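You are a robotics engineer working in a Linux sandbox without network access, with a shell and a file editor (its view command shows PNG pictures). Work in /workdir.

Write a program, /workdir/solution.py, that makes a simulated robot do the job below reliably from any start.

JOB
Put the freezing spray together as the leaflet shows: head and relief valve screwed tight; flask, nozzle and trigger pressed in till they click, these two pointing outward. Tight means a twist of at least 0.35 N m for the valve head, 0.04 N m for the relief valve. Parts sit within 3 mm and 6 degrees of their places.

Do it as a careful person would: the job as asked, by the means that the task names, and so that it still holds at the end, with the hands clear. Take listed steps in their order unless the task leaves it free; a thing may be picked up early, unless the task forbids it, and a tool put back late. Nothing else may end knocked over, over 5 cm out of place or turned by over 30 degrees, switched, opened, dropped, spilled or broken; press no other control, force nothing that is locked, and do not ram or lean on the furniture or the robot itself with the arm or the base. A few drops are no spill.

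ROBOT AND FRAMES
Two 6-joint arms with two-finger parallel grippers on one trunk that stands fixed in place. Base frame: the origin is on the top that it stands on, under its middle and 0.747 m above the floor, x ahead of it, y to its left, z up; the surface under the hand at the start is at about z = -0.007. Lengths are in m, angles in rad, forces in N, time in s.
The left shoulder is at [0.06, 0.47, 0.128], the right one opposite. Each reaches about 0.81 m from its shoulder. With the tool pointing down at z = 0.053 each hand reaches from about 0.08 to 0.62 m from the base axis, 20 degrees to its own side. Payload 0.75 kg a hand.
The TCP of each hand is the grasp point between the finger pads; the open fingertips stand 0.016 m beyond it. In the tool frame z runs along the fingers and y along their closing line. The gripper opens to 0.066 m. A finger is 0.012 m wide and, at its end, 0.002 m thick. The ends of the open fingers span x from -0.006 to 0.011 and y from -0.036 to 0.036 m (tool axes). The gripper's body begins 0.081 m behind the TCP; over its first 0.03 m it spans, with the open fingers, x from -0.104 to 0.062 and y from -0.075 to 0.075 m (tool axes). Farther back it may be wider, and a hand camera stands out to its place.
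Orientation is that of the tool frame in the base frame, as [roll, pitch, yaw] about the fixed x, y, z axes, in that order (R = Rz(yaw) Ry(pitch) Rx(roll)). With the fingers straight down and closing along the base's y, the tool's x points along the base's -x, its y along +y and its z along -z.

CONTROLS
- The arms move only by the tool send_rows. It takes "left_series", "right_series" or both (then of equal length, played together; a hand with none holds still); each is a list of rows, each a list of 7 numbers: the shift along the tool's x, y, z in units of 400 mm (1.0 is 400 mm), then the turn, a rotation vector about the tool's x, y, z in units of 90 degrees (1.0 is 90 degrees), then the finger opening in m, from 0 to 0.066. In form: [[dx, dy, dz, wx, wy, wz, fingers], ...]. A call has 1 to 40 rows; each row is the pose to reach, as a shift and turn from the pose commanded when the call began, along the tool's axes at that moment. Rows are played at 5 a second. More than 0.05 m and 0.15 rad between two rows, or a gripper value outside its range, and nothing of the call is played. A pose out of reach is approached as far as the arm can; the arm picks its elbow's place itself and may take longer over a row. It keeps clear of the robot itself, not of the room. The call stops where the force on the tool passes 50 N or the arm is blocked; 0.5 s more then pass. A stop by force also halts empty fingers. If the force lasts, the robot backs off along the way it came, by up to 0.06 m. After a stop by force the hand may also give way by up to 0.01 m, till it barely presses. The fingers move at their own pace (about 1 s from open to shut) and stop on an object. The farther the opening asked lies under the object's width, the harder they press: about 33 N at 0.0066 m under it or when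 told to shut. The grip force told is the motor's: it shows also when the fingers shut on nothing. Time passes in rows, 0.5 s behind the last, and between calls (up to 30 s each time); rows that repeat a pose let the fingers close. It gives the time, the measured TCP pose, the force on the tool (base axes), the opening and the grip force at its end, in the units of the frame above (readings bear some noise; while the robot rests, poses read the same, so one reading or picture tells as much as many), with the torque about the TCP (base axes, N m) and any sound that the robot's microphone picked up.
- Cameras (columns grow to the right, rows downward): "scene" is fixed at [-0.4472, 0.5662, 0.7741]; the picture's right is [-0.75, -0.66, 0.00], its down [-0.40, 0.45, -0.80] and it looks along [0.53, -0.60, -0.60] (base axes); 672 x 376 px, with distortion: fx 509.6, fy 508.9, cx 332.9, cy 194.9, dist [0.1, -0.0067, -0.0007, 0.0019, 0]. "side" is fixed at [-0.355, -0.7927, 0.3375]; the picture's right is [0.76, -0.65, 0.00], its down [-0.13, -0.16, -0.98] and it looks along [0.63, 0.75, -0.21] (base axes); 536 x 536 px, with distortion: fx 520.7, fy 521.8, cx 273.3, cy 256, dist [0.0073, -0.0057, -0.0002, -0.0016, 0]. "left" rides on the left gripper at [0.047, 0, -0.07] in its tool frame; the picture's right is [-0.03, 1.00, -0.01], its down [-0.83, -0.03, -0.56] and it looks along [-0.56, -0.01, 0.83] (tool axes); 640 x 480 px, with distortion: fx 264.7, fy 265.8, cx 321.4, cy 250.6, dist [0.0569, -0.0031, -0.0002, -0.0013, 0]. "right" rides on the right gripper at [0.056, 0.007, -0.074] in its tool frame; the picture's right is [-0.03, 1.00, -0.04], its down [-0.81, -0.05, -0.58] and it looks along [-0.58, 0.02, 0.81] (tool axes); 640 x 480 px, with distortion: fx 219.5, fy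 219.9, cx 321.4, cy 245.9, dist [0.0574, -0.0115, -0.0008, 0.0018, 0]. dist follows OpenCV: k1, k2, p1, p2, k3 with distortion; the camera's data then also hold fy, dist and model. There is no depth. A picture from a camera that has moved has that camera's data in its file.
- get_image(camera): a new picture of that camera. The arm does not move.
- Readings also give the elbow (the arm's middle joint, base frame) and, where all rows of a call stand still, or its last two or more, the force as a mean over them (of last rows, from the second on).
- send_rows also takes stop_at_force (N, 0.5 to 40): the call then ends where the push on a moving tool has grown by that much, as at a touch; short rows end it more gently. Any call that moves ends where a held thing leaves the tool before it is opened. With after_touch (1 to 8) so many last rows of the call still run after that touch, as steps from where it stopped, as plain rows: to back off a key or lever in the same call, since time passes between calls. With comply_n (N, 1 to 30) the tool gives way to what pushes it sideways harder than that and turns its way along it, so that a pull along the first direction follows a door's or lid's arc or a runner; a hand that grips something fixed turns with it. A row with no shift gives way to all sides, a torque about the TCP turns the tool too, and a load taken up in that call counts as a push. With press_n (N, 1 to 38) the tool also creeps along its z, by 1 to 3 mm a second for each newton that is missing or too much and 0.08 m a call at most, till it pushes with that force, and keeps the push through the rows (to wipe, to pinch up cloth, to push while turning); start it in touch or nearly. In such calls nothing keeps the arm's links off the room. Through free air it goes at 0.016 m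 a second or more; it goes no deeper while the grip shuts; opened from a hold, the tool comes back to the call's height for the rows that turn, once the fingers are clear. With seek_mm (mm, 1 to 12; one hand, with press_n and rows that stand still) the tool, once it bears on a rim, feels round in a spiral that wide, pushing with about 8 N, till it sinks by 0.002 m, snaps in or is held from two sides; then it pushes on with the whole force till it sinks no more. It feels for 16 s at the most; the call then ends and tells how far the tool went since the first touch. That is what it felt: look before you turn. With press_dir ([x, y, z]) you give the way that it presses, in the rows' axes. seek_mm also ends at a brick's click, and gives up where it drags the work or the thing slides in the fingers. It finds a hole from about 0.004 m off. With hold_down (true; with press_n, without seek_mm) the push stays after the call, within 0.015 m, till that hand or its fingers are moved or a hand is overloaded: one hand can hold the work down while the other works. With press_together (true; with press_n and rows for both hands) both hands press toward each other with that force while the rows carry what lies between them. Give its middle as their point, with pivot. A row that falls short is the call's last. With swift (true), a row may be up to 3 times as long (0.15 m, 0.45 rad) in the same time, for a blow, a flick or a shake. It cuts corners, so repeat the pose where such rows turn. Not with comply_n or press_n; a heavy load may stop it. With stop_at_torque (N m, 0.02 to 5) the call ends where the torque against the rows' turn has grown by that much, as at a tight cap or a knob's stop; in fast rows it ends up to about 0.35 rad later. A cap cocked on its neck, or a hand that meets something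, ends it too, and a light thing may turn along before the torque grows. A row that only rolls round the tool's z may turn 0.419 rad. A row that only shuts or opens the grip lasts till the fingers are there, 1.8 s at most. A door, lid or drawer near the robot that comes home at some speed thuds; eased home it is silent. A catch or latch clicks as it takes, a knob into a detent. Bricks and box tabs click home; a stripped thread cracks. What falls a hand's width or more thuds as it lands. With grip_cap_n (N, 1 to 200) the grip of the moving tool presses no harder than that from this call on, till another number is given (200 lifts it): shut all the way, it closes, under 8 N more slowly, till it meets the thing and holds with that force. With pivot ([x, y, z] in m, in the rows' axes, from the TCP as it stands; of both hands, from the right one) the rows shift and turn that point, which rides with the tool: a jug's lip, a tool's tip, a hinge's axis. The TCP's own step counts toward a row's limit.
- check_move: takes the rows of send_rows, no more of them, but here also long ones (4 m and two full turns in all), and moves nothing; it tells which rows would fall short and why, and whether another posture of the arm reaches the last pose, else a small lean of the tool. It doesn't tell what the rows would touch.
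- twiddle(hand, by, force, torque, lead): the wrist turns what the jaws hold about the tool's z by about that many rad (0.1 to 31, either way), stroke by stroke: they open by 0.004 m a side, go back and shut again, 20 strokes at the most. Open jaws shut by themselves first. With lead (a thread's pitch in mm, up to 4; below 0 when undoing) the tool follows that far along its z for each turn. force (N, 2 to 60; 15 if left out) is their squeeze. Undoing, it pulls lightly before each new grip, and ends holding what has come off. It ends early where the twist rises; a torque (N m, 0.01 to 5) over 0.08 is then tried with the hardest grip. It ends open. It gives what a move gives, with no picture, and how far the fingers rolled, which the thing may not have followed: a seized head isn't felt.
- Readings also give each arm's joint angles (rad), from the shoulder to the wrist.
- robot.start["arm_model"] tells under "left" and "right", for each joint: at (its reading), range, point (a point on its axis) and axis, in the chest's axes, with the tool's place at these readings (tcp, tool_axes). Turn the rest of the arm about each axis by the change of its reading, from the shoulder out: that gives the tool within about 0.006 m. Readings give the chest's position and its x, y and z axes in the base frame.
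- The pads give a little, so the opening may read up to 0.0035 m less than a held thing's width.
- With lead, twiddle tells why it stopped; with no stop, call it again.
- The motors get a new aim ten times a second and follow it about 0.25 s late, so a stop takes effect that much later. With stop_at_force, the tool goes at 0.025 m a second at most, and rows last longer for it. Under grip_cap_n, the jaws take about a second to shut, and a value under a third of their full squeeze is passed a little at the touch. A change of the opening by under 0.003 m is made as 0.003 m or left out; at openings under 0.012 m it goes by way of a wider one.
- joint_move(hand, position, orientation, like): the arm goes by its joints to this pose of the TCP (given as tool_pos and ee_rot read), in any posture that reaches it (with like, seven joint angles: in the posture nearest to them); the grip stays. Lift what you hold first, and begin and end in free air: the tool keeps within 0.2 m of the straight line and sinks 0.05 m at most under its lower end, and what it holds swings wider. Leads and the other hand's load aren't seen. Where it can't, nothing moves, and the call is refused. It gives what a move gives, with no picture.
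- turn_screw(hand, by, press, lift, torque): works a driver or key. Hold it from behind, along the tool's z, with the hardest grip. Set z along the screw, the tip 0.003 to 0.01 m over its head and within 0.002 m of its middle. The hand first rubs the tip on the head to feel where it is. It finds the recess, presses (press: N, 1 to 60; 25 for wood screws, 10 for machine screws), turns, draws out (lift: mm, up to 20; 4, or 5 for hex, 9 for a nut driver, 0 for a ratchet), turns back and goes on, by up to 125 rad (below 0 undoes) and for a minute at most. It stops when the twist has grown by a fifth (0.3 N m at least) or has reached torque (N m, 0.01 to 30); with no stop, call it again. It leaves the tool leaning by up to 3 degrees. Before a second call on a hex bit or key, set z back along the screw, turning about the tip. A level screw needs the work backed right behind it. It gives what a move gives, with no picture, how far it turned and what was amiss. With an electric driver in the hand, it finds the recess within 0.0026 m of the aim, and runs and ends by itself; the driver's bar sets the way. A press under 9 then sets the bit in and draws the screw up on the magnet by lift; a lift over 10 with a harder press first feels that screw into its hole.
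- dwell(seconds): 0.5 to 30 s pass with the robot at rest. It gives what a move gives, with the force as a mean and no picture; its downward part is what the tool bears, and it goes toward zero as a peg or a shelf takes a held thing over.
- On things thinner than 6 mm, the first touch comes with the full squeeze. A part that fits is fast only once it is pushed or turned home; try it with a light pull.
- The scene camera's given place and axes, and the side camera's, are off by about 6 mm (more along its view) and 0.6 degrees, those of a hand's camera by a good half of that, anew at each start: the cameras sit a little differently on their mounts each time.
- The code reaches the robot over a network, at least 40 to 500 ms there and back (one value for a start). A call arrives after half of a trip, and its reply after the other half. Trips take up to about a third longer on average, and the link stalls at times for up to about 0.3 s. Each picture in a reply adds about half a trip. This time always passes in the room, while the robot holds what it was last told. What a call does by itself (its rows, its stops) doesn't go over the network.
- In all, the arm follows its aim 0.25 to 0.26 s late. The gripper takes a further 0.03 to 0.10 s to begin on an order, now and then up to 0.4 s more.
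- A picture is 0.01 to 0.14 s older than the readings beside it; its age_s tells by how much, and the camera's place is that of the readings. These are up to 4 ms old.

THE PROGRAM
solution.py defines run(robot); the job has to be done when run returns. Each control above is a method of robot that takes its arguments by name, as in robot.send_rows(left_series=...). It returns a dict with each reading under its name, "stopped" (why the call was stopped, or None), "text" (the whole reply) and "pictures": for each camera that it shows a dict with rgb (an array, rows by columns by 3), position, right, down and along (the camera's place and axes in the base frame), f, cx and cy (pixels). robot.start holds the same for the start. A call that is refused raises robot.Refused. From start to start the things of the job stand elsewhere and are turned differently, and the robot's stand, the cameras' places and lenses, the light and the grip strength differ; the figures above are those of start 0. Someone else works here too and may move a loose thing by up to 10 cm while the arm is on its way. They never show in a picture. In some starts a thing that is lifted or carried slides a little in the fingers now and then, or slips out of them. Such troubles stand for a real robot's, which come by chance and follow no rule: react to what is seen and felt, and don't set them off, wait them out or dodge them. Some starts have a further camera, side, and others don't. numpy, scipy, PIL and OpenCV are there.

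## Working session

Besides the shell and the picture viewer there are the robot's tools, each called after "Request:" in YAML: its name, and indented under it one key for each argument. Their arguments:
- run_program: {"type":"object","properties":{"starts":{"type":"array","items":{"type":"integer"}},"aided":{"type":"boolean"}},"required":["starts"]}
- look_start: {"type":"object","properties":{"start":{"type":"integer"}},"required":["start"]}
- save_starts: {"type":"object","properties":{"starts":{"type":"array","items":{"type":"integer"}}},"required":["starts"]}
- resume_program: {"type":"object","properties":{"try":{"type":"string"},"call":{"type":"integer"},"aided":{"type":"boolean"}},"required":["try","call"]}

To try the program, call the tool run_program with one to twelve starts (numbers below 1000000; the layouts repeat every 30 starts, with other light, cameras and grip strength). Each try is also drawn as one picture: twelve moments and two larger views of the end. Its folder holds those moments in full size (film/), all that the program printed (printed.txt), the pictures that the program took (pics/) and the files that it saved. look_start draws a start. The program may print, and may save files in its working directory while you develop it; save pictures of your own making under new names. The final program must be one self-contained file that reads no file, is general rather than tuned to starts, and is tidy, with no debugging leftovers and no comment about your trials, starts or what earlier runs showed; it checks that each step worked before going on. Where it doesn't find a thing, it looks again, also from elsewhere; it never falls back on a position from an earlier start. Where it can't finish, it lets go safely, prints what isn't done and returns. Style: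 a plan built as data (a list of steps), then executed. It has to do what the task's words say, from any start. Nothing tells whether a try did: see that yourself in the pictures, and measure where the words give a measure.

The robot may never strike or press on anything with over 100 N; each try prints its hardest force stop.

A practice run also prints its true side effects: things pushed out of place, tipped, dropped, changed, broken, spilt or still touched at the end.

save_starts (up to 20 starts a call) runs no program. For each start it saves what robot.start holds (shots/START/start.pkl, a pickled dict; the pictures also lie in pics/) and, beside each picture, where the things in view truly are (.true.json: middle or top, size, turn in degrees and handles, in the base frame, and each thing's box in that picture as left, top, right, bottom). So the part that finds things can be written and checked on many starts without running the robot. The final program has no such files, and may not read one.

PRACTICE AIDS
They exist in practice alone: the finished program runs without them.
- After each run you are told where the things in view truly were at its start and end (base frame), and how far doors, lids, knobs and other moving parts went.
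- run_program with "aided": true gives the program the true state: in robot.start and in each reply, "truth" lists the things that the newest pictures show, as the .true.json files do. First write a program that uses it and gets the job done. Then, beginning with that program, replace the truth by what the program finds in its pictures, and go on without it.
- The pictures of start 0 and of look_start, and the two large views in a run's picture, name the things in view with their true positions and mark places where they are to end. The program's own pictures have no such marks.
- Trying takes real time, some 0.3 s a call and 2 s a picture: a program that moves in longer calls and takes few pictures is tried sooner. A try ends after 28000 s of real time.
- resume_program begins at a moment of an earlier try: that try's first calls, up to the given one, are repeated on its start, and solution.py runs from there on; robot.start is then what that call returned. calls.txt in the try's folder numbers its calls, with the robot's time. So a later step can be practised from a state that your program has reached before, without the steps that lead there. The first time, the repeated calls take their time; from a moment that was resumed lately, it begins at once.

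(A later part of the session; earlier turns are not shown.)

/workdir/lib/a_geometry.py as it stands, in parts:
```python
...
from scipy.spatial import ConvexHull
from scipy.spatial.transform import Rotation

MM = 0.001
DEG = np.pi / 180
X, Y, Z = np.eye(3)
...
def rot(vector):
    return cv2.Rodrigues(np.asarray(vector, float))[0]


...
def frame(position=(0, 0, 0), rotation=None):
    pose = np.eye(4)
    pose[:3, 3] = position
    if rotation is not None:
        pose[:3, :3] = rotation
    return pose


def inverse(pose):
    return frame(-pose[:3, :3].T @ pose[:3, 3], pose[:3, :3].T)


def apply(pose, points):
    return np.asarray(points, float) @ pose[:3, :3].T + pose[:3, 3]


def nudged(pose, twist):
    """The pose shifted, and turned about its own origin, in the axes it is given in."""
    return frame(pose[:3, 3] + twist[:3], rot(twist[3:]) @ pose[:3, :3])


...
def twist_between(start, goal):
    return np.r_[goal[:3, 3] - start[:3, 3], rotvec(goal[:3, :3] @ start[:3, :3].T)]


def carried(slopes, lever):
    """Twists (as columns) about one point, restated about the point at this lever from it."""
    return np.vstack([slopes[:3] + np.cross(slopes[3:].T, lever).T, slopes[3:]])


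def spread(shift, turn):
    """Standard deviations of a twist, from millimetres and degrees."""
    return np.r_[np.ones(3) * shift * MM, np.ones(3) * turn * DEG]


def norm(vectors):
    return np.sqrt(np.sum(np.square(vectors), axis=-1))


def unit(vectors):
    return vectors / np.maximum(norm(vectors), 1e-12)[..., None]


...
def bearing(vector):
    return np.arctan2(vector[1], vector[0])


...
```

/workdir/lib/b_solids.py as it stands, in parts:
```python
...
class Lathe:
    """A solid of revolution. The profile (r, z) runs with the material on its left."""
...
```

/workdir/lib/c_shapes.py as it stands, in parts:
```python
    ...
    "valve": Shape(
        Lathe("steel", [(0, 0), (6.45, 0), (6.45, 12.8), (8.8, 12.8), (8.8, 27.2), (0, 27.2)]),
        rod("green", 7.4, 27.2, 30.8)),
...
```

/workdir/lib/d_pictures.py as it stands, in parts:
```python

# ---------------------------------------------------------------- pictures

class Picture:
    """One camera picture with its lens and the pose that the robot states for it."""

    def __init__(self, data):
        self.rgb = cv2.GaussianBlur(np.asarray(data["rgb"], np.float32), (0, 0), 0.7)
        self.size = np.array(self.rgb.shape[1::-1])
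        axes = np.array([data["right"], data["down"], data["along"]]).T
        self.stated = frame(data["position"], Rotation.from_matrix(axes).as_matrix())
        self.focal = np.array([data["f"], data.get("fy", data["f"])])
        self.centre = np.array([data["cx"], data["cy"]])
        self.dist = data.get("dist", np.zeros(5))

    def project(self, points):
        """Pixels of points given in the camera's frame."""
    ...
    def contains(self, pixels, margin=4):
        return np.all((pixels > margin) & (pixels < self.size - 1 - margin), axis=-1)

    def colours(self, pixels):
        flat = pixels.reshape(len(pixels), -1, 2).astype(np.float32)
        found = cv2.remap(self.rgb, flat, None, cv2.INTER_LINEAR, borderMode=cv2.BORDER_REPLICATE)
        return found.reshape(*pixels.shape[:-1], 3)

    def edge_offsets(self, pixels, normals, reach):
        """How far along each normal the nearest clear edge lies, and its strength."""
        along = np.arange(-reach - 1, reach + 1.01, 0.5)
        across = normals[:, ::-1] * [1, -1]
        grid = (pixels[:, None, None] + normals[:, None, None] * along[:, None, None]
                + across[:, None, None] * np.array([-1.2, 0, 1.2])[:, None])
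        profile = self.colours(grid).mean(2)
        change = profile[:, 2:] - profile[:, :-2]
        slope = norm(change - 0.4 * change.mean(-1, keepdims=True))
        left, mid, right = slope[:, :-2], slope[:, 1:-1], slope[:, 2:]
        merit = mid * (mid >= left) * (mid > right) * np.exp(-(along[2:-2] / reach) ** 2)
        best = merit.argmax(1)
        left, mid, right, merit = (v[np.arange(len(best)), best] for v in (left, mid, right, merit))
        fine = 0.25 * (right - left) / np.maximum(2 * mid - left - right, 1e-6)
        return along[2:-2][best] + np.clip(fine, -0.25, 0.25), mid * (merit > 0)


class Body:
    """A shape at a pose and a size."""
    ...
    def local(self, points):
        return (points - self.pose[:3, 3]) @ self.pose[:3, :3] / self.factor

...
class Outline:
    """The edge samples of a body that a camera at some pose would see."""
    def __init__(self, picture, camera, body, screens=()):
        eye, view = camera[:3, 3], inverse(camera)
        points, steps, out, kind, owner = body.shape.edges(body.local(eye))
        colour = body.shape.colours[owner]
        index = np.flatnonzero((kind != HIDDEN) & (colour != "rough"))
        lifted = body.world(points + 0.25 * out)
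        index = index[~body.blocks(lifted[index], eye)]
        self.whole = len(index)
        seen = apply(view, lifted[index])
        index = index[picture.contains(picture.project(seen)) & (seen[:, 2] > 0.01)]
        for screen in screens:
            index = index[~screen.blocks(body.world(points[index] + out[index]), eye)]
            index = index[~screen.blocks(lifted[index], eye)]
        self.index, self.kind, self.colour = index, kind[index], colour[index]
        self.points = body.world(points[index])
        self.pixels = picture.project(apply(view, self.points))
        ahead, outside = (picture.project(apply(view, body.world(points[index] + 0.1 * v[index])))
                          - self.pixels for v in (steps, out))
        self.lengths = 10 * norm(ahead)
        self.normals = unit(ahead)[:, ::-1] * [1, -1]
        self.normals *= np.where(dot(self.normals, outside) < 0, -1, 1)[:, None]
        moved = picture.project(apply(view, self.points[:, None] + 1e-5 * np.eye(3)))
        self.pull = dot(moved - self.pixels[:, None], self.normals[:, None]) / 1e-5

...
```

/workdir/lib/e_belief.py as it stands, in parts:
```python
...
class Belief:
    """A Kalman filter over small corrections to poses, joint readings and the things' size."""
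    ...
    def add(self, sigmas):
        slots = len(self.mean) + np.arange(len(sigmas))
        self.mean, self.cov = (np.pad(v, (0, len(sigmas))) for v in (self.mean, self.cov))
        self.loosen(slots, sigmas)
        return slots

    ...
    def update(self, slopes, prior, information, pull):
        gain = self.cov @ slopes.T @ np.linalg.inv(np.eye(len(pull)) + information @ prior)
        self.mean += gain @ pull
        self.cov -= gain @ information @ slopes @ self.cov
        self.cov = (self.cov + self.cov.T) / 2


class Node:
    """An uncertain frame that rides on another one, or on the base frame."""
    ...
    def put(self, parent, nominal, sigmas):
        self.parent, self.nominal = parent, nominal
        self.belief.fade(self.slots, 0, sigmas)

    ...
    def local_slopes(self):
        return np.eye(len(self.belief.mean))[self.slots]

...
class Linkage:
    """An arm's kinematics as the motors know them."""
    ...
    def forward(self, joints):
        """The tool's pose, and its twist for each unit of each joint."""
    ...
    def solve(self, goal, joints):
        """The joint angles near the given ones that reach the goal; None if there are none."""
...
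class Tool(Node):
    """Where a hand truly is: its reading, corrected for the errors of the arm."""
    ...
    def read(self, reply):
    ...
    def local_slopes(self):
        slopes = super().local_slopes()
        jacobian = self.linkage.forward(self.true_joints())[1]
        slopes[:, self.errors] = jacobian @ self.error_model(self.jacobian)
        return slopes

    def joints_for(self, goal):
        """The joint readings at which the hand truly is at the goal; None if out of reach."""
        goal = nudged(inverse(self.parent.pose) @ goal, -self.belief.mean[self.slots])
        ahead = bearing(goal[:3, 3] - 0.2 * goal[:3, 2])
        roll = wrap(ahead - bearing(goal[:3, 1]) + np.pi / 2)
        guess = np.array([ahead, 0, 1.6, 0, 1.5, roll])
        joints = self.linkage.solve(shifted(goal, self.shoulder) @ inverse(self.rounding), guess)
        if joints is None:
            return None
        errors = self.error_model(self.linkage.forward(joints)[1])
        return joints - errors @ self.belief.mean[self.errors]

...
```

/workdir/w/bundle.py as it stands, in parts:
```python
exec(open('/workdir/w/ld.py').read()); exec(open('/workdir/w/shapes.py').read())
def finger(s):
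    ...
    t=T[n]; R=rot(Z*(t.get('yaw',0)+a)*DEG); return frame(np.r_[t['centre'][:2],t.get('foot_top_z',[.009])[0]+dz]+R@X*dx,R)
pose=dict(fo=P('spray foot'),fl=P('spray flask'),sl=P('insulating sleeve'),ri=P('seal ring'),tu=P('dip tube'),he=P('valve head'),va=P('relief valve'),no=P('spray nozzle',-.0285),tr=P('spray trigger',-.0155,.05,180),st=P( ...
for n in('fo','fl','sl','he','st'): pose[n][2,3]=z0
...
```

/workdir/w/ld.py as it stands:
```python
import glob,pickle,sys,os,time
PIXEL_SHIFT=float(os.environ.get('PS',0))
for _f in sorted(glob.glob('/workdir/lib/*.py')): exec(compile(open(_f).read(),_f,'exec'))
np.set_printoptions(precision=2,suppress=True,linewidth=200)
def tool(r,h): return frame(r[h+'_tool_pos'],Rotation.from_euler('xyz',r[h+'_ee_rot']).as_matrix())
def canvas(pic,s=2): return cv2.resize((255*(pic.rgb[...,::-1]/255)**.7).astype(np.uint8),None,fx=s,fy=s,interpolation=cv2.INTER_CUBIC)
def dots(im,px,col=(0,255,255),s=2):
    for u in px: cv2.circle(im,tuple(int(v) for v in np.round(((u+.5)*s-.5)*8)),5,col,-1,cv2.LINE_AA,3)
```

```bash
cd /workdir && python3 - <<'EOF'
s=open('lib/e_belief.py').read()
s=s.replace('''        guess = np.array([ahead, 0, 1.6, 0, 1.5, roll])
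''','''        sense = self.linkage.axes[0, 2]
        guess = np.array([sense * ahead, 0, 1.6, 0, 1.5, sense * roll])
''')
open('lib/e_belief.py','w').write(s)
s=open('lib/d_pictures.py').read()
s=s.replace('''class Picture:''','''def ramp(value, low, high):
    return np.clip((value - low) / (high - low), 0, 1)


def likeness(colour, rgb):
    """How well pixels fit a named colour, from 0 to 1."""
    r, g, b = np.moveaxis(np.log(rgb + 8), -1, 0)
    light = ramp(rgb.max(-1), 45, 85)
    return {
        "black": lambda: ramp(rgb.max(-1), 125, 85),
        "blue": lambda: ramp(b - r, 0.35, 0.7),
        "red": lambda: ramp(r - g, 0.4, 0.7),
        "orange": lambda: ramp(r - g, 0.2, 0.4) * ramp(r - b, 0.5, 0.8),
        "green": lambda: ramp(g - r, 0.15, 0.35),
        "brass": lambda: ramp(g - b, 0.3, 0.55) * ramp(r - g, 0.65, 0.45),
        "steel": lambda: light,
        "white": lambda: light,
    }[colour]()


def remap(image, pixels):
    flat = pixels.reshape(len(pixels), -1, 2).astype(np.float32)
    found = cv2.remap(image, flat, None, cv2.INTER_LINEAR, borderMode=cv2.BORDER_REPLICATE)
    return found.reshape(pixels.shape[:-1] + image.shape[2:])


class Picture:''')
s=s.replace('''        self.dist = data.get("dist", np.zeros(5))
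''','''        self.dist = data.get("dist", np.zeros(5))
        self.edges, self.edge_maps = None, {}
''')
s=s.replace('''    def colours(self, pixels):
        flat = pixels.reshape(len(pixels), -1, 2).astype(np.float32)
        found = cv2.remap(self.rgb, flat, None, cv2.INTER_LINEAR, borderMode=cv2.BORDER_REPLICATE)
        return found.reshape(*pixels.shape[:-1], 3)
''','''    def edge_map(self, colour, level):
        """Edges beside this colour, in eight directions stacked; each level halves the size."""
        if self.edges is None:
            gx, gy = (cv2.transform(cv2.Sobel(self.rgb, -1, i, 1 - i, scale=1 / 8),
                                    np.eye(3) - 0.13) for i in (1, 0))
            xx, xy, yy = (np.einsum("ijk,ijk->ij", u, v) for u, v in ((gx, gx), (gx, gy), (gy, gy)))
            angle = np.arange(8, dtype=np.float32)[:, None, None] * (np.pi / 4)
            slope = np.sqrt(abs((xx + yy) / 2 + (xx - yy) / 2 * np.cos(angle) + xy * np.sin(angle)))
            slope = np.maximum(slope - 1.5 * np.roll(slope, 4, 0), 0)
            self.edges = slope ** 2 / (slope ** 2 + 9)
        if colour not in self.edge_maps:
            near = cv2.dilate(likeness(colour, self.rgb), np.ones((5, 5)))
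            maps = [np.vstack(self.edges * near)]
            for _ in range(4):
                maps.append(cv2.pyrDown(cv2.dilate(maps[-1], np.ones((3, 3))) + maps[-1]) / 2)
            self.edge_maps[colour] = maps
        return self.edge_maps[colour][level]
''')
s=s.replace("self.colours(grid)","remap(self.rgb, grid)")
open('lib/d_pictures.py','w').write(s)
EOF
cat > lib/f_fitting.py <<'EOF'


# ---------------------------------------------------------------- finding a shape in a picture

SCATTER = qmc.Sobol(6, seed=1).random(512)
SCATTER_NORMAL = ndtri(0.005 + 0.99 * SCATTER)


def edge_scores(picture, camera, outline, pivot, twists, level, count=90):
    """How well the outline lies on edges of its colour, for each of many twists about pivot."""
    share = np.cumsum(outline.weights) / outline.weights.sum()
    chosen = np.searchsorted(share, (np.arange(count) + 0.5) / count)
    turns = camera[:3, :3].T @ Rotation.from_rotvec(twists[:, 3:]).as_matrix()
    points = ((outline.points[chosen] - pivot) @ turns.transpose(0, 2, 1)
              + apply(inverse(camera), pivot + twists[:, :3])[:, None])
    pixels = picture.project(points)
    inside = picture.contains(pixels)
    direction = np.round(bearing(outline.normals[chosen].T) / np.pi * 8) % 8
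    pixels[..., 1] += direction * picture.size[1]
    scores = np.zeros(inside.shape)
    for colour in set(outline.colour[chosen]):
        mine = outline.colour[chosen] == colour
        scores[:, mine] = remap(picture.edge_map(colour, level), pixels[:, mine] / 2 ** level)
    return (scores * inside).mean(1)


class Fit:
    """Where a picture shows a body, as a twist from where it is expected with some covariance."""

    def __init__(self, picture, camera, body, screens, prior):
        self.picture, self.camera, self.body = picture, camera, body
        self.screens, self.prior = screens, prior
        self.twist = np.zeros(6)
        self.support = self.seen = self.length = 0.0
        if self.hunt():
            self.polish()

    @property
    def pose(self):
        return nudged(self.body.pose, self.twist)

    def outline(self):
        body = Body(self.body.shape, self.pose, self.body.factor / MM)
        outline = Outline(self.picture, self.camera, body, self.screens)
        self.seen, self.length = len(outline.index) / max(outline.whole, 1), outline.lengths.sum()
        return outline if len(outline.index) >= 10 and self.length > 30 else None

    def hunt(self):
        """Try many twists, and narrow them down on the best."""
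        outline = self.outline()
        if not outline:
            return False
        root = np.linalg.cholesky(self.prior)
        slopes = outline.slopes(self.pose) @ root * np.sqrt(2 / len(outline.index))
        _, sway, ways = np.linalg.svd(slopes, full_matrices=False)
        width, place = sway[0] * 1.3, np.zeros(6)
        while width > 1:
            tries = SCATTER_NORMAL * np.minimum(width / (sway + 1e-9), 1.3) @ ways
            level = int(np.clip(np.log2(width) - 0.3, 0, 4))
            scores = edge_scores(self.picture, self.camera, outline, self.pose[:3, 3],
                                 tries @ root.T, level)
            scores *= np.exp(-0.004 * norm(place + tries) ** 2)
            order = np.argsort(-scores)[:8]
            close = norm((tries[order] - tries[order[0]]) @ ways.T * sway) < 1.5 * width
            place = place + tries[order[close]].mean(0)
            self.twist, width = root @ place, width * 0.65
            outline = self.outline()
            if not outline:
                return False
        return True

    def polish(self):
        """Pull the outline onto the nearest edges, and count how much of it they bear out."""
        for reach in (5, 3.5, 2.5, 2, 2):
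            outline = self.outline()
            if not outline:
                return
            offsets, strength = self.picture.edge_offsets(outline.pixels, outline.normals, reach)
            trust = ramp(strength, 1.5, 4) * self.colouring(outline, offsets)
            weights = (trust * np.minimum(1, outline.lengths / 5) * (3 / reach) ** 2
                       / (1 + (2.5 * offsets / reach) ** 2) ** 2)
            slopes = outline.slopes(self.pose)
            self.information = slopes.T @ (slopes * weights[:, None])
            self.pull = slopes.T @ (weights * offsets) + self.information @ self.twist
            self.twist = self.prior @ np.linalg.solve(np.eye(6) + self.information @ self.prior,
                                                      self.pull)
        self.support = np.average(trust * ramp(abs(offsets), 1.6, 0.8), weights=outline.weights)

    def colouring(self, outline, offsets):
        """How well the pixels just inside the edges fit the body's colours."""
        depths = offsets[:, None] - np.array([1, 2, 3])
        rgb = remap(self.picture.rgb,
                    outline.pixels[:, None] + outline.normals[:, None] * depths[..., None])
        fits = np.zeros(len(offsets))
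        for colour in set(outline.colour):
            mine = outline.colour == colour
            fits[mine] = likeness(colour, rgb[mine]).max(1)
        return fits

    @property
    def surprise(self):
        return np.sqrt(self.twist @ np.linalg.solve(self.prior, self.twist))
EOF
cat > lib/g_world.py <<'EOF'


# ---------------------------------------------------------------- the scene

class Thing(Node):
    """A part of the spray, or the stand. It has no parent until it has been found."""

    def __init__(self, belief, name):
        super().__init__(belief)
        self.name, self.shape = name, SHAPES[name]


class View:
    """A hand camera's picture with the readings at which it was taken."""

    def __init__(self, tool, reply, data):
        self.tool, self.reply, self.picture = tool, reply, Picture(data)


class World:
    """The places of the things and of the hands, kept up to date from the hands' pictures."""

    def __init__(self, start):
        self.belief = belief = Belief()
        self.size = belief.add([0.04])
        self.table = Node(belief, None, frame(-0.005 * Z))
        self.things = {name: Thing(belief, name) for name in SHAPES}
        self.tools = {side: Tool(belief, side, start) for side in ("left", "right")}
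        self.cameras = {
            tool: Node(belief, tool, inverse(tool.stated) @ Picture(start["pictures"][side]).stated,
                       spread(2.6, 0.2))
            for side, tool in self.tools.items()}

    @property
    def scale(self):
        return 0.97 * np.exp(self.belief.mean[self.size[0]])

    def body(self, thing):
        return Body(thing.shape, thing.pose, self.scale)

    def screens(self, thing):
        return ([tool.body() for tool in self.tools.values()]
                + [self.body(other) for other in self.things.values()
                   if other.parent and other is not thing])

    def sight_fingers(self, view):
        """Learn how the camera sits on the hand from where it sees the fingers."""
        view.tool.read(view.reply)
        camera = self.cameras[view.tool]
        slopes = -carried(camera.local_slopes(), -camera.local[:3, 3])
        prior = slopes @ self.belief.cov @ slopes.T + np.diag(spread(0.15, 0.1) ** 2)
        fit = Fit(view.picture, camera.local, view.tool.body(np.eye(4)), (), prior)
        if fit.support > 0.6:
            self.belief.update(slopes, prior, fit.information, fit.pull)
        return fit

    def fit(self, thing, view):
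        view.tool.read(view.reply)
        camera, body = self.cameras[view.tool], self.body(thing)
        ray = body.pose[:3, 3] - camera.pose[:3, 3]
        slopes = thing.slopes() - carried(camera.slopes(), ray)
        slopes[:3, self.size[0]] -= ray
        prior = slopes @ self.belief.cov @ slopes.T + self.model_error(body, ray)
        fit = Fit(view.picture, camera.pose, body, self.screens(thing), prior)
        fit.slopes = slopes
        return fit

    @staticmethod
    def model_error(body, ray):
        """What a fit may be off by because the shape and its blurred edges are not quite true."""
        blur = np.hypot(0.1, 0.7 * norm(ray))
        error = np.diag(spread(blur, blur / body.shape.radius / DEG) ** 2)
        error[:3, :3] += np.outer(ray, ray) * (blur / body.shape.radius) ** 2
        return error

    def accept(self, fit):
        self.belief.update(fit.slopes, fit.prior, fit.information, fit.pull)
EOF
python3 - <<'EOF'
s=open('/workdir/lib/a_geometry.py').read()
s=s.replace("from scipy.spatial.transform import Rotation\n","from scipy.spatial.transform import Rotation\nfrom scipy.special import ndtri\nfrom scipy.stats import qmc\n")
open('/workdir/lib/a_geometry.py','w').write(s)
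s=open('/workdir/lib/d_pictures.py').read()
s=s.replace('''        self.normals = unit(ahead)''','''        self.weights = np.minimum(self.lengths, 8)
        self.normals = unit(ahead)''')
open('/workdir/lib/d_pictures.py','w').write(s)
EOF
cat >> w/ld.py <<'EOF'
NAMES=dict(foot='spray foot',flask='spray flask',sleeve='insulating sleeve',ring='seal ring',tube='dip tube',head='valve head',valve='relief valve',nozzle='spray nozzle',trigger='spray trigger',stand='spray parts stand')
def tpose(T,n,k):
    t=T[NAMES[n]]; R=rot(Z*(t.get('yaw',0)+(180 if n=='trigger' else 0))*DEG)
    z=t['foot_top_z'][0] if 'foot_top_z' in t else t['top_z']-.0045*k
    return frame(np.r_[t['centre'][:2],z+(.05*k if n=='trigger' else 0)]+R@X*k*dict(nozzle=-.0285,trigger=-.0155).get(n,0),R)
def tile(fit,label='',S=240):
    o=fit.outline()
    if o is None: return np.zeros((S,S,3),np.uint8)
    lo,hi=o.pixels.min(0),o.pixels.max(0); c=(lo+hi)/2; s=S*.8/(hi-lo).max()
    im=cv2.warpAffine((255*(fit.picture.rgb[...,::-1]/255)**.8).astype(np.uint8),np.array([[s,0,S/2-s*c[0]],[0,s,S/2-s*c[1]]]),(S,S),flags=cv2.INTER_CUBIC)
    for u in o.pixels: cv2.circle(im,tuple(int(v) for v in ((u-c)*s+S/2)*8),6,(255,255,0),-1,cv2.LINE_AA,3)
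    im=im[::-1,::-1].copy(); cv2.putText(im,f'{label} {fit.support:.2f} s{fit.seen:.1f}',(2,12),0,.42,(0,0,0),3); cv2.putText(im,f'{label} {fit.support:.2f} s{fit.seen:.1f}',(2,12),0,.42,(0,255,255),1); return im
def sheet(tl,cols=8,out='/workdir/w/a.png'):
    tl=list(tl)
    while len(tl)%cols: tl.append(0*tl[0])
    cv2.imwrite(out,np.vstack([np.hstack(tl[i:i+cols]) for i in range(0,len(tl),cols)]))
EOF
cat > w/t1.py <<'EOF'
exec(open('/workdir/w/ld.py').read())
L=pickle.load(open(f'runs/007_start{sys.argv[1]}/log.pkl','rb')); T={}
for r in L: T.update({t['name']:t for t in r.get('truth',[])})
k=T['spray parts stand']['size'][0]/.22
w=World(L[0]); tl=[]
for h in w.tools:
    f=w.sight_fingers(View(w.tools[h],L[0],L[0]['pictures'][h])); print(h,f.support,f.twist*1000); tl.append(tile(f,h))
for n,t in w.things.items():
    t.put(w.table,inverse(w.table.pose)@tpose(T,n,k),spread([5,5,.3],[.05,.05,5 if n in('head','stand') else 0]) if n in('foot','flask','sleeve','head','stand','ring','valve') else spread([5,5,1],[3,3,5]))
for i,r in enumerate(L[1:]):
    if 'time' in r: last=r; continue
    (h,c),=r['pictures'].items()
    if h not in w.tools: continue
    v=View(w.tools[h],last,c); t0=time.time(); o=''
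    for n in 'foot sleeve head flask stand ring valve tube nozzle trigger'.split():
        f=w.fit(w.things[n],v)
        if f.seen<.5 or norm(f.body.pose[:3,3]-f.camera[:3,3])>.42: continue
        o+=f' {n} {f.support:.2f}/{f.surprise:.1f}'; tl.append(tile(f,f'{i}{n}',200))
        if f.support>.5: w.accept(f)
    print(i,h,f'{time.time()-t0:.1f}s k={w.scale:.3f}/{k:.3f}',o)
sheet([cv2.resize(t,(200,200)) for t in tl],10)
EOF
python3 w/t1.py 26
```

```text
left 0.9880036639405941 [-0.16 -2.81  7.74  1.81  0.34 -2.12]
right 0.9822542327288155 [ 0.75  2.31 -4.73  0.81 -0.37 -1.18]
6 left 0.9s k=0.957/0.959  sleeve 0.92/0.9 head 0.85/0.6 flask 0.78/0.5
8 left 0.8s k=0.957/0.959  foot 0.93/0.2 head 0.75/0.8 flask 0.85/0.8
10 left 0.7s k=0.958/0.959  foot 0.89/0.6 flask 0.85/0.8 ring 0.81/0.7
12 left 0.6s k=0.958/0.959  foot 0.91/0.9 stand 0.79/0.9 ring 0.87/0.5 valve 0.91/0.4 trigger 0.85/0.5
15 left 0.5s k=0.956/0.959  foot 0.89/1.6 stand 0.68/2.0 ring 0.75/0.5 valve 0.85/0.7 tube 0.72/1.4 nozzle 0.23/0.3 trigger 0.85/0.9
19 left 0.2s k=0.956/0.959  sleeve 0.82/1.0 head 0.78/2.0
23 left 0.3s k=0.957/0.959  foot 0.93/0.5 flask 0.88/0.9
27 left 0.5s k=0.958/0.959  head 0.89/1.4
31 right 0.9s k=0.958/0.959  nozzle 0.54/1.1 trigger 0.97/1.2
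33 right 0.6s k=0.957/0.959  stand 0.77/1.3 valve 0.69/0.9 nozzle 0.59/1.2
35 right 0.5s k=0.956/0.959  stand 0.83/2.7 ring 0.70/1.2 valve 0.54/0.6 nozzle 0.75/0.8 trigger 0.95/1.2
37 right 0.5s k=0.955/0.959  foot 0.83/2.5 stand 0.78/5.2 ring 0.90/1.4 valve 0.76/0.9 tube 0.88/2.0 nozzle 0.80/1.3 trigger 0.78/1.8
40 right 0.4s k=0.952/0.959  foot 0.93/1.8 flask 0.78/2.3 ring 0.89/1.4 valve 0.48/0.6 tube 0.83/1.6
44 right 0.3s k=0.951/0.959  stand 0.85/3.1 ring 0.85/1.1 valve 0.77/1.7 tube 0.94/0.5
48 right 0.5s k=0.951/0.959  foot 0.83/1.4 flask 0.82/1.7 stand 0.80/2.7 ring 0.89/0.8 valve 0.82/0.7 tube 0.84/0.9
52 right 0.5s k=0.950/0.959  foot 0.81/1.1 stand 0.79/1.3 ring 0.91/1.2 valve 0.76/0.5 tube 0.82/1.2 nozzle 0.94/0.7 trigger 0.87/1.4
56 right 0.3s k=0.950/0.959  stand 0.82/1.5 ring 0.82/0.4 tube 0.87/0.6 nozzle 0.89/1.1 trigger 0.98/0.6
```

View /workdir/w/a.png

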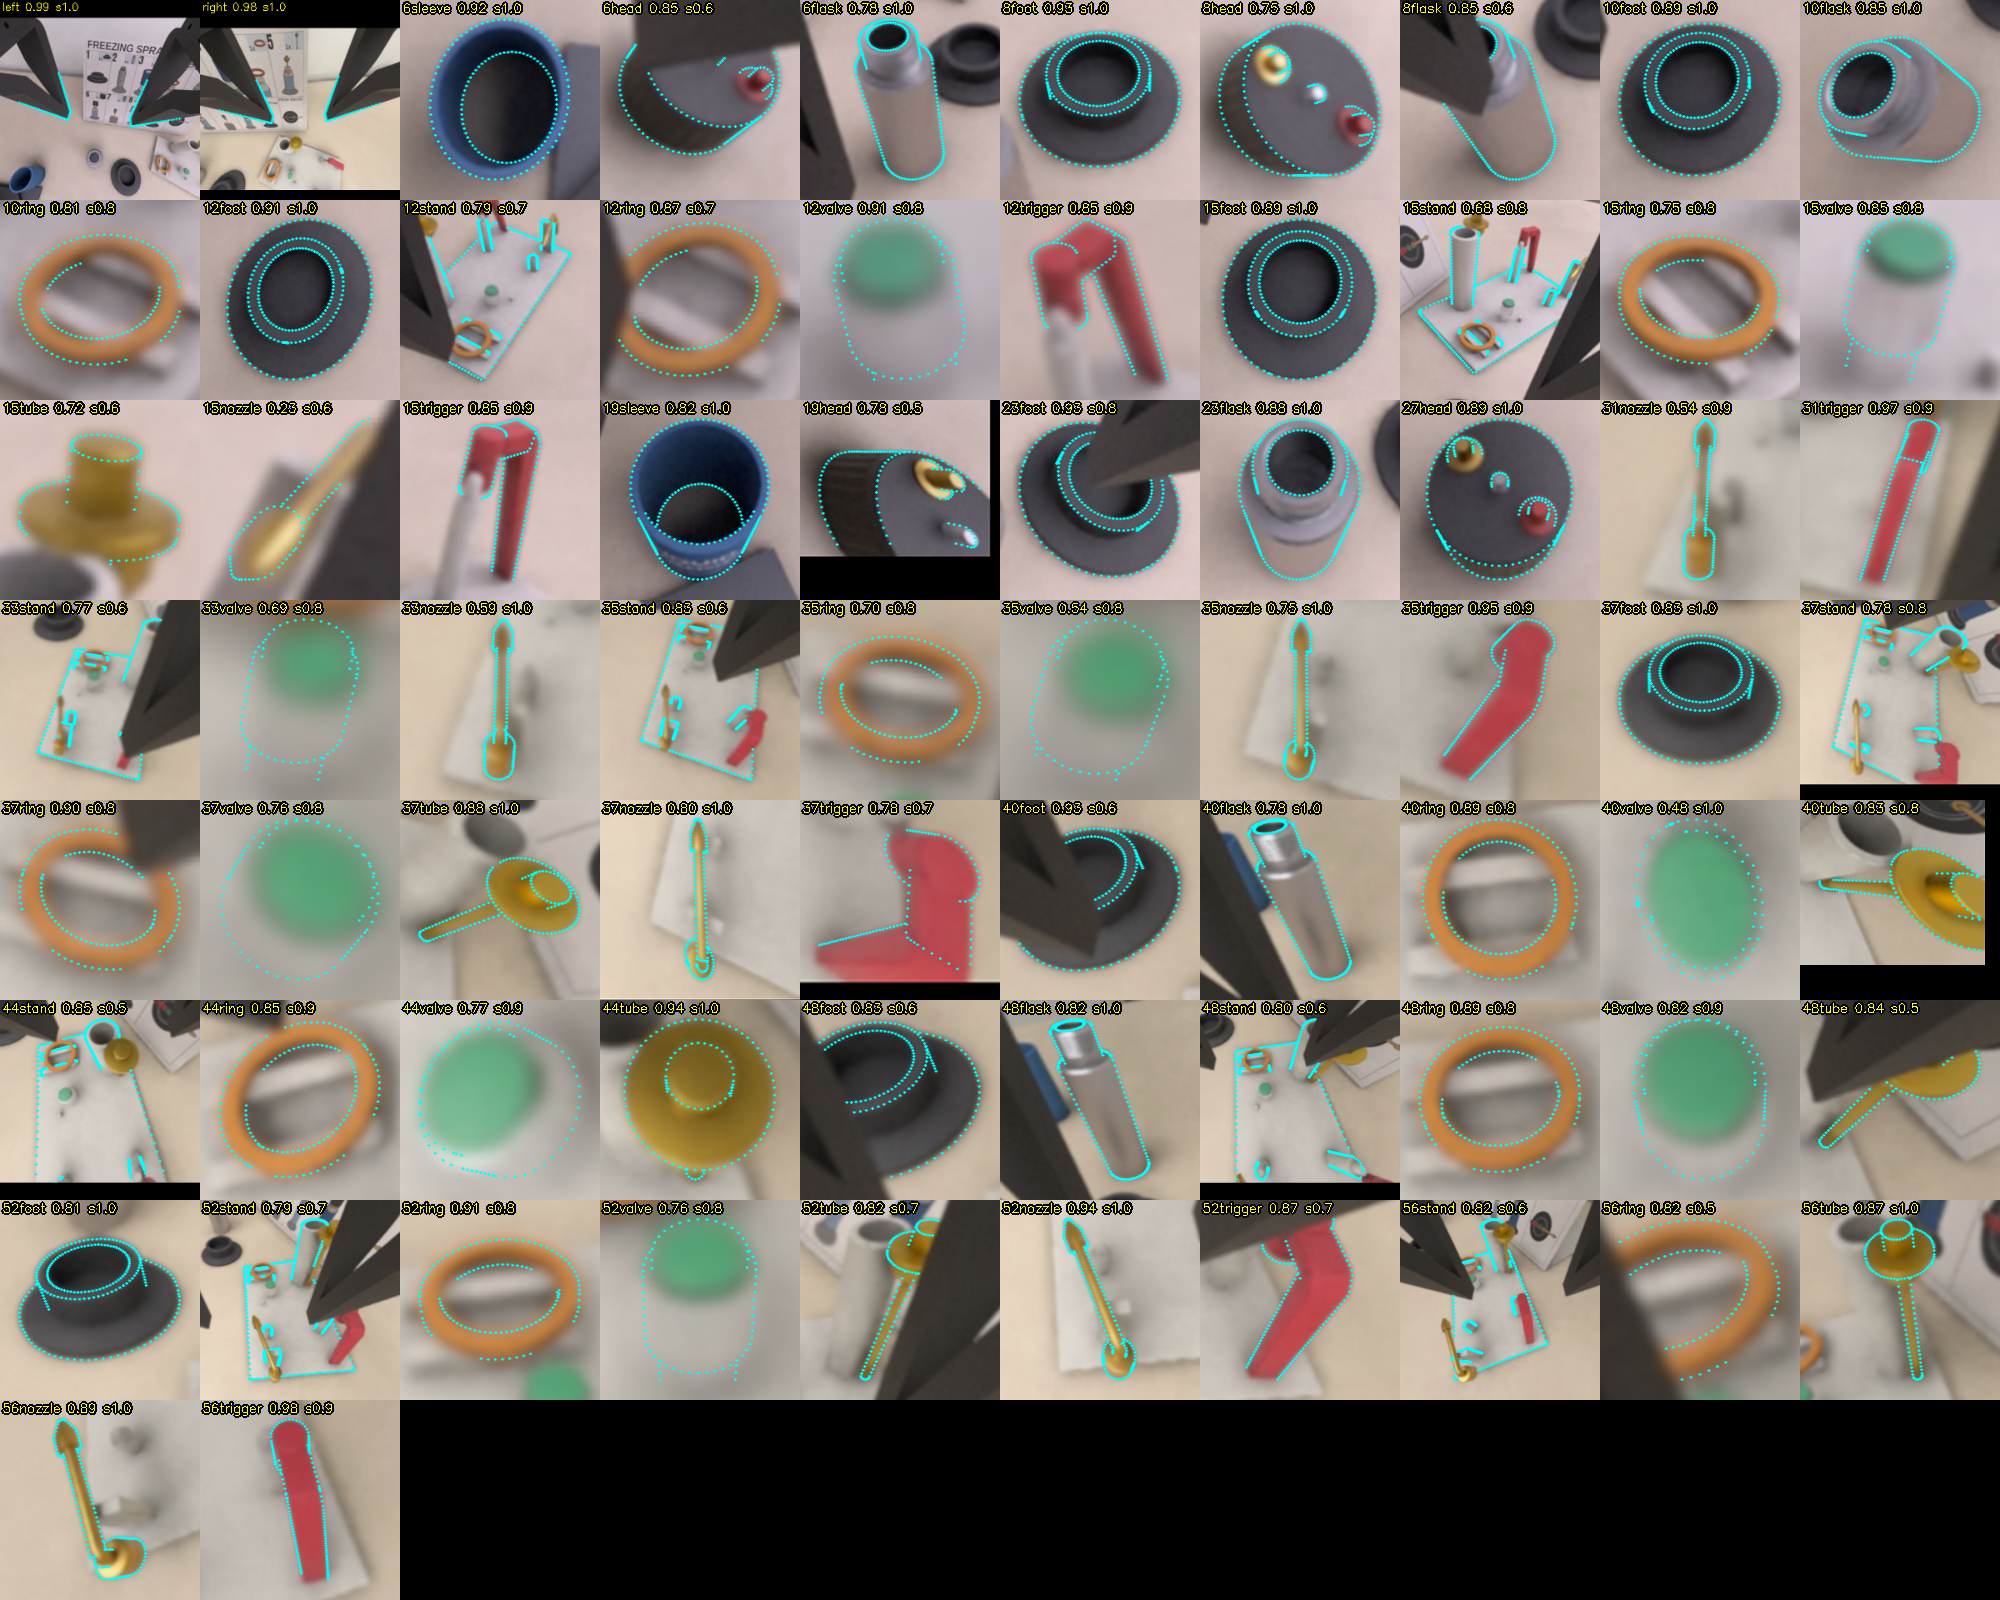

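```bash
cd /workdir && cp w/bundle.pkl w/bundle_g1.pkl && cp w/mount.pkl w/mount_g1.pkl && python3 - <<'EOF'
s=open('lib/d_pictures.py').read()
s=s.replace('''        self.rgb = cv2.GaussianBlur(np.asarray(data["rgb"], np.float32), (0, 0), 0.7)
''','''        light = (np.asarray(data["rgb"], np.float32) / 255) ** GAMMA
        self.light = cv2.GaussianBlur(light, (0, 0), 0.7)
        self.rgb = 255 * self.light ** (1 / GAMMA)
''')
s=s.replace('''        profile = remap(self.rgb, grid).mean(2)
''','''        profile = remap(self.light, grid).mean(2)
        profile *= 255 / GAMMA * (profile.mean(1, keepdims=True) + 0.002) ** (1 / GAMMA - 1)
''')
s=s.replace("def ramp(","GAMMA = 2.2\n\n\ndef ramp(")
open('lib/d_pictures.py','w').write(s)
EOF
cat > w/t2.py <<'EOF'
exec(open('/workdir/w/ld.py').read())
# edge profile symmetry of finger edges for several gammas
for d in ['0','3','8','12','17','21']:
    r=pickle.load(open(f'shots/{d}/start.pkl','rb')); w=World(r)
    for h,t in w.tools.items():
        v=View(t,r,r['pictures'][h]); f=w.sight_fingers(v); o=f.outline(); off,m=v.picture.edge_offsets(o.pixels,o.normals,2)
        s=np.arange(-7,7.01,.25); g=o.pixels[:,None]+o.normals[:,None]*(off[:,None]+s)[...,None]; out=f'{d}{h} {f.support:.2f}'
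        for G in(1,1.5,2.2):
            P=remap((r['pictures'][h]['rgb'].astype(np.float32)/255)**G,g).mean(-1)[m>np.median(m)]; P=np.median((P-P[:,:1])/(P[:,-1:]-P[:,:1]),0)
            q=[s[0]+.25*np.interp(a,np.maximum.accumulate(P),np.arange(len(s))) for a in(.1,.5,.9)]; out+=f' | G{G} {q[1]-q[0]:.2f} {q[2]-q[1]:.2f} mid {q[1]:.2f}'
        print(out)
EOF
python3 w/t2.py
```

```text
0left 0.96 | G1 0.84 0.80 mid -0.23 | G1.5 0.86 0.75 mid -0.13 | G2.2 0.84 0.69 mid -0.02
0right 1.00 | G1 0.58 0.56 mid -0.12 | G1.5 0.60 0.52 mid -0.08 | G2.2 0.62 0.48 mid -0.04
3left 0.90 | G1 0.99 0.94 mid -0.28 | G1.5 1.01 0.87 mid -0.15 | G2.2 0.96 0.83 mid -0.01
3right 0.97 | G1 0.60 0.64 mid -0.17 | G1.5 0.61 0.62 mid -0.12 | G2.2 0.66 0.57 mid -0.04
8left 0.99 | G1 0.65 0.64 mid -0.16 | G1.5 0.68 0.58 mid -0.10 | G2.2 0.68 0.53 mid -0.02
8right 1.00 | G1 0.73 0.66 mid -0.17 | G1.5 0.71 0.64 mid -0.11 | G2.2 0.70 0.61 mid -0.02
12left 0.97 | G1 0.82 0.71 mid -0.23 | G1.5 0.79 0.68 mid -0.16 | G2.2 0.72 0.67 mid -0.08
12right 0.97 | G1 0.96 0.94 mid -0.30 | G1.5 1.00 0.87 mid -0.17 | G2.2 0.96 0.82 mid -0.03
17left 0.89 | G1 1.26 1.32 mid -0.43 | G1.5 1.28 1.24 mid -0.25 | G2.2 1.24 1.18 mid -0.02
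17right 1.00 | G1 1.21 1.26 mid -0.44 | G1.5 1.24 1.21 mid -0.26 | G2.2 1.21 1.12 mid -0.03
21left 1.00 | G1 0.62 0.59 mid -0.19 | G1.5 0.63 0.56 mid -0.14 | G2.2 0.63 0.52 mid -0.09
21right 0.99 | G1 0.87 0.86 mid -0.29 | G1.5 0.88 0.81 mid -0.17 | G2.2 0.86 0.73 mid -0.04
```

```bash
cd /workdir && python3 - <<'EOF'
s=open('lib/d_pictures.py').read()
s=s.replace('''        light = (np.asarray(data["rgb"], np.float32) / 255) ** GAMMA
        self.light = cv2.GaussianBlur(light, (0, 0), 0.7)
        self.rgb = 255 * self.light ** (1 / GAMMA)
''','''        self.rgb = cv2.GaussianBlur(np.asarray(data["rgb"], np.float32), (0, 0), 0.7)
''')
s=s.replace('''        profile = remap(self.light, grid).mean(2)
        profile *= 255 / GAMMA * (profile.mean(1, keepdims=True) + 0.002) ** (1 / GAMMA - 1)
''','''        profile = remap(self.rgb, grid).mean(2)
''')
s=s.replace("GAMMA = 2.2\n\n\ndef ramp(","def ramp(")
open('lib/d_pictures.py','w').write(s)
s=open('lib/c_shapes.py').read()
s=s.replace('''Lathe("steel", [(0, 0), (6.45, 0), (6.45, 12.8), (8.8, 12.8), (8.8, 27.2), (0, 27.2)]),''','''Lathe("rough", [(0, 0), (6.45, 0), (6.45, 12.8), (8.8, 12.8), (8.8, 26.9), (0, 26.9)]),''')
open('lib/c_shapes.py','w').write(s)
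s=open('w/t1.py').read()
s=s.replace("    print(i,h,f'{time","    if len(sys.argv)>2: print(i,h,f'{time").replace("; print(h,f.support,f.twist*1000)","")
s+='''print(f'k={w.scale:.3f}/{k:.3f}',' '.join(f"{n}{twist_between(tpose(T,n,k),t.pose)[:3]*1000}" for n,t in w.things.items()))\n'''
s=s.replace("w=World(","np.set_printoptions(precision=1); w=World(")
open('w/t1.py','w').write(s)
EOF
for i in 7 11 19 22 23; do python3 w/t1.py $i; done; python3 w/t1.py 22 v
```

```text
k=0.932/0.936 foot[-0.1 -0.4 -0.1] flask[-0.6  0.5 -0. ] sleeve[-1.9  0.9 -0. ] ring[ 0.3 -0.1  0.2] tube[ 0.7 -0.1 -0.1] head[-1.1 -0.1  0.2] valve[ 0.6 -0.4 -0.1] nozzle[ 1.3  0.3 -0.2] trigger[ 0.8 -0.5  0.3] stand[ 0.4 -0.4 -0.2]
k=0.946/0.955 foot[-0.4  0.4 -0. ] flask[ 0.2  0.  -0. ] sleeve[ 0.7 -0.6 -0. ] ring[0.5 0.3 0.3] tube[-0.6  0.2  0.2] head[-0.5 -0.   0.1] valve[-0.1 -0.9  0. ] nozzle[-0.3  0.2 -0.4] trigger[ 0.2 -0.2 -0.8] stand[-0.2  0.9 -0.3]
k=0.962/0.964 foot[0.3 0.7 0.1] flask[0.9 0.7 0. ] sleeve[0. 0. 0.] ring[-0.8  0.4  0.3] tube[-0.3  0.7  0.2] head[ 1.   1.2 -0. ] valve[-1.4 -0.6 -0. ] nozzle[-0.9 -0.6  0.1] trigger[-0.5 -1.1  0.2] stand[-0.1 -0.4 -0.4]
k=0.971/0.977 foot[-0.2  0.7  0. ] flask[-0.5  0.  -0. ] sleeve[ 1.1  0.5 -0.2] ring[0.  0.  0.6] tube[-0.5 -0.1 -0.1] head[ 0.3 -0.2  0.2] valve[-0.2 -0.1 -0.3] nozzle[0.2 0.1 0.1] trigger[-0.6 -0.7 -0.4] stand[ 0.  -0.  -0.2]
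k=0.927/0.932 foot[0.4 0.7 0. ] flask[-0.8  0.2  0.2] sleeve[-0.4 -0.7 -0.1] ring[0.2 0.7 0.4] tube[-1.  -2.6  1.2] head[-0.3 -0.6  0.1] valve[ 1.2  0.4 -0.3] nozzle[ 0.4  0.8 -0.7] trigger[ 1.   0.6 -1.2] stand[ 0.5  1.  -0.2]
6 left 0.7s k=0.970/0.977  sleeve 0.50/1.0 head 0.90/2.3 flask 0.79/1.3
8 left 0.6s k=0.966/0.977  foot 0.95/1.1 sleeve 0.49/0.8 head 0.92/1.3 flask 0.90/1.4
10 left 0.6s k=0.970/0.977  foot 0.92/0.7 head 0.91/0.6 flask 0.92/1.7 ring 0.88/0.7
12 left 0.5s k=0.974/0.977  foot 0.90/0.9 head 0.93/1.3 stand 0.79/2.6 ring 0.83/0.1 valve 0.99/0.1 tube 0.92/0.2 nozzle 0.85/0.5
15 left 0.4s k=0.974/0.977  foot 0.89/1.5 stand 0.93/5.1 ring 0.93/2.2 valve 0.92/0.8 tube 0.93/0.8 nozzle 0.87/0.8 trigger 0.89/0.6
19 left 0.4s k=0.974/0.977  foot 0.95/0.4 sleeve 0.70/1.2 head 0.95/0.6
23 left 0.2s k=0.975/0.977  foot 0.98/0.9 head 0.91/1.7 flask 0.88/1.2
27 left 0.4s k=0.975/0.977  foot 0.95/0.8 head 0.92/0.9 stand 0.86/1.5 ring 0.94/1.6 valve 0.96/0.3 tube 0.88/0.3 nozzle 0.76/0.4
31 right 0.7s k=0.975/0.977  stand 0.80/1.3 nozzle 0.68/1.4 trigger 0.95/0.9
33 right 0.5s k=0.974/0.977  stand 0.90/1.9 ring 0.92/0.5 valve 0.00/0.0 nozzle 0.60/0.8 trigger 0.95/1.8
35 right 0.4s k=0.974/0.977  foot 0.91/2.5 stand 0.92/1.2 ring 0.95/1.4 valve 0.89/1.1 nozzle 0.68/0.6 trigger 0.89/1.1
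37 right 0.4s k=0.972/0.977  foot 0.90/2.6 head 0.91/1.1 stand 0.96/1.7 ring 0.99/1.3 valve 0.78/0.6 tube 0.97/1.3
40 right 0.4s k=0.971/0.977  ring 0.96/1.6 valve 0.89/1.3 tube 0.83/0.9
44 right 0.3s k=0.971/0.977  ring 0.91/1.3 valve 0.94/0.7 tube 0.97/1.4
48 right 0.3s k=0.971/0.977  ring 0.96/1.4 valve 0.54/0.2
52 right 0.4s k=0.970/0.977  foot 0.95/0.9 stand 0.90/1.6 ring 0.89/1.0 valve 0.96/0.4 nozzle 0.70/0.6 trigger 0.78/0.5
56 right 0.3s k=0.971/0.977  stand 0.91/1.4 ring 0.89/0.9 tube 0.93/0.9 nozzle 0.68/1.1 trigger 0.96/1.2
k=0.971/0.977 foot[-0.2  0.7  0. ] flask[-0.5  0.  -0. ] sleeve[ 1.1  0.5 -0.2] ring[0.  0.  0.6] tube[-0.5 -0.1 -0.1] head[ 0.3 -0.2  0.2] valve[-0.2 -0.1 -0.3] nozzle[0.2 0.1 0.1] trigger[-0.6 -0.7 -0.4] stand[ 0.  -0.  -0.2]
```

```bash
cd /workdir && cat > w/t3.py <<'EOF'
exec(open('/workdir/w/ld.py').read())
np.set_printoptions(precision=1)
for d in ['006_start1']+[f'007_start{i}' for i in(7,11,19,22,23,26)]:
  L=pickle.load(open(f'runs/{d}/log.pkl','rb'))
  for h in('left','right'):
    K=Linkage(L[0]['arm_model'][h],L[0]['chest position']); E=[];Tq=[];S=[];R=[];qp=None
    for r in L[1:]:
        if 'time' not in r or h not in r['tag']: continue
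        q=np.array(r[h+'_joint angles'])[JOINTS]; qc=K.solve(frame(*r['cmd'][h]),q); P,J=K.forward(q)
        if qc is not None and qp is not None:
            E.append(q-qc); Tq.append(J.T@np.r_[r[h+'_ft_force'],r[h+'_wrist_torque']]); S.append(np.sign(q-qp)*(abs(q-qp)>.03)); R.append(abs(J[2]))
        qp=q
    if len(E)<8: continue
    E,Tq,S,R=map(np.array,(E,Tq,S,R)); o=f'{d[4:]:8s}{h[0]}'
    for j in range(6):
        A=np.c_[E[:,j],np.ones(len(E)),R[:,j]-.3]; c=np.linalg.lstsq(A,Tq[:,j],rcond=1e-4)[0]; o+=f' |K{c[0]:5.0f}±{(A@c-Tq[:,j]).std():.2f}'
        m=S[:,j]!=0
        if m.sum()>4:
            A=np.c_[-S[:,j],np.ones(len(E)),(R[:,j]-.3)*(j in(1,2))][m]; c=np.linalg.lstsq(A,E[m,j],rcond=1e-4)[0]*1000; o+=f' d{c[0]:4.1f} s{c[1]:5.1f}'+(f'+{c[2]:3.0f}' if j in(1,2) else '')
    print(o)
EOF
python3 w/t3.py
```

```text
start1  l |K   70±0.27 |K  -18±1.44 |K  384±2.59 |K   25±0.16 |K   20±2.07 |K    7±0.03
start1  r |K  106±0.30 d 2.9 s -0.2 |K   22±1.46 |K  336±2.61 |K   26±0.19 |K   55±2.13 |K    3±0.03
start7  l |K   11±0.28 d-0.2 s  2.3 |K   56±1.73 d14.4 s -5.9+ 62 |K  314±2.31 d10.1 s  8.7+-30 |K   14±0.21 |K   29±2.10 d 4.7 s -6.8 |K    2±0.04 d-0.5 s -1.0
start7  r |K    3±0.28 d 1.1 s  2.5 |K   33±1.02 d10.2 s -1.7+ 65 |K  216±2.25 d 8.5 s  5.5+120 |K   71±0.21 |K   77±1.64 d 6.5 s -5.1 |K    3±0.03 d 1.2 s  4.6
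start11 l |K    9±0.37 d 1.2 s -1.1 |K   23±1.45 d14.4 s -9.1+ 88 |K  308±1.95 d11.0 s  9.2+-102 |K   21±0.29 |K   87±1.95 d 5.0 s -6.3 |K    0±0.04 d-0.6 s -2.4
start11 r |K    9±0.26 d 6.2 s  9.3 |K   28±0.99 d13.4 s  3.9+ 63 |K  300±1.71 d 8.5 s  2.7+-160 |K -212±0.23 |K   67±1.50 d 6.8 s  0.1 |K    1±0.04 d 2.3 s  7.0
start19 l |K   15±0.24 d 2.7 s  5.5 |K   57±1.63 d12.3 s  8.4+ 20 |K  276±2.41 d 8.8 s  7.8+-98 |K  -26±0.18 |K   31±1.97 d 4.6 s -2.0 |K    3±0.03 d 4.5 s  6.3
start19 r |K   28±0.29 d 2.2 s  6.6 |K   51±1.34 d12.5 s  7.8+ 62 |K  231±2.56 d 9.4 s  2.7+-132 |K   30±0.22 |K   66±1.85 d 4.3 s -3.1 |K    3±0.03 d 3.2 s  6.3
start22 l |K    7±0.23 d 1.3 s  2.8 |K   50±1.57 d11.8 s -9.8+ 49 |K  224±2.54 d13.2 s  8.7+198 |K  -82±0.19 |K   53±1.76 d 4.1 s -4.7 |K    1±0.04 d-0.9 s -0.1
start22 r |K   12±0.35 d 3.9 s  2.2 |K   49±1.50 d12.6 s  0.7+ 66 |K  161±3.06 d 5.6 s -1.1+153 |K   48±0.20 |K   45±1.81 d 4.7 s  0.7 |K    0±0.03 d 0.7 s  3.0
start23 l |K   -3±0.28 d-5.3 s  2.4 |K   40±1.45 d10.2 s -7.7+ 60 |K  193±2.75 d 9.8 s  6.9+118 |K   44±0.22 |K  118±1.72 d 5.1 s -1.9 |K    0±0.04 d-2.7 s  0.1
start23 r |K   32±0.33 d 3.0 s  3.4 |K   41±1.79 d16.2 s  0.4+107 |K  240±2.32 d12.8 s  1.1+ 58 |K   23±0.22 |K  -64±2.01 d 5.1 s -0.4 |K    4±0.03 d 3.3 s  2.6
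start26 l |K   20±0.20 d 2.4 s  4.0 |K   35±1.43 d 9.0 s -5.5+  7 |K  305±1.95 d10.3 s  5.0+ 72 |K    2±0.19 |K  120±1.89 d 5.0 s -2.0 |K    4±0.04 d 2.3 s  2.2
start26 r |K   19±0.31 d 3.6 s  2.2 |K   17±2.03 d18.3 s -5.3+ 82 |K  323±2.19 d10.0 s  3.1+220 |K   30±0.17 |K  -53±2.20 d 6.3 s -2.3 |K    1±0.03 d 2.6 s  0.7
```

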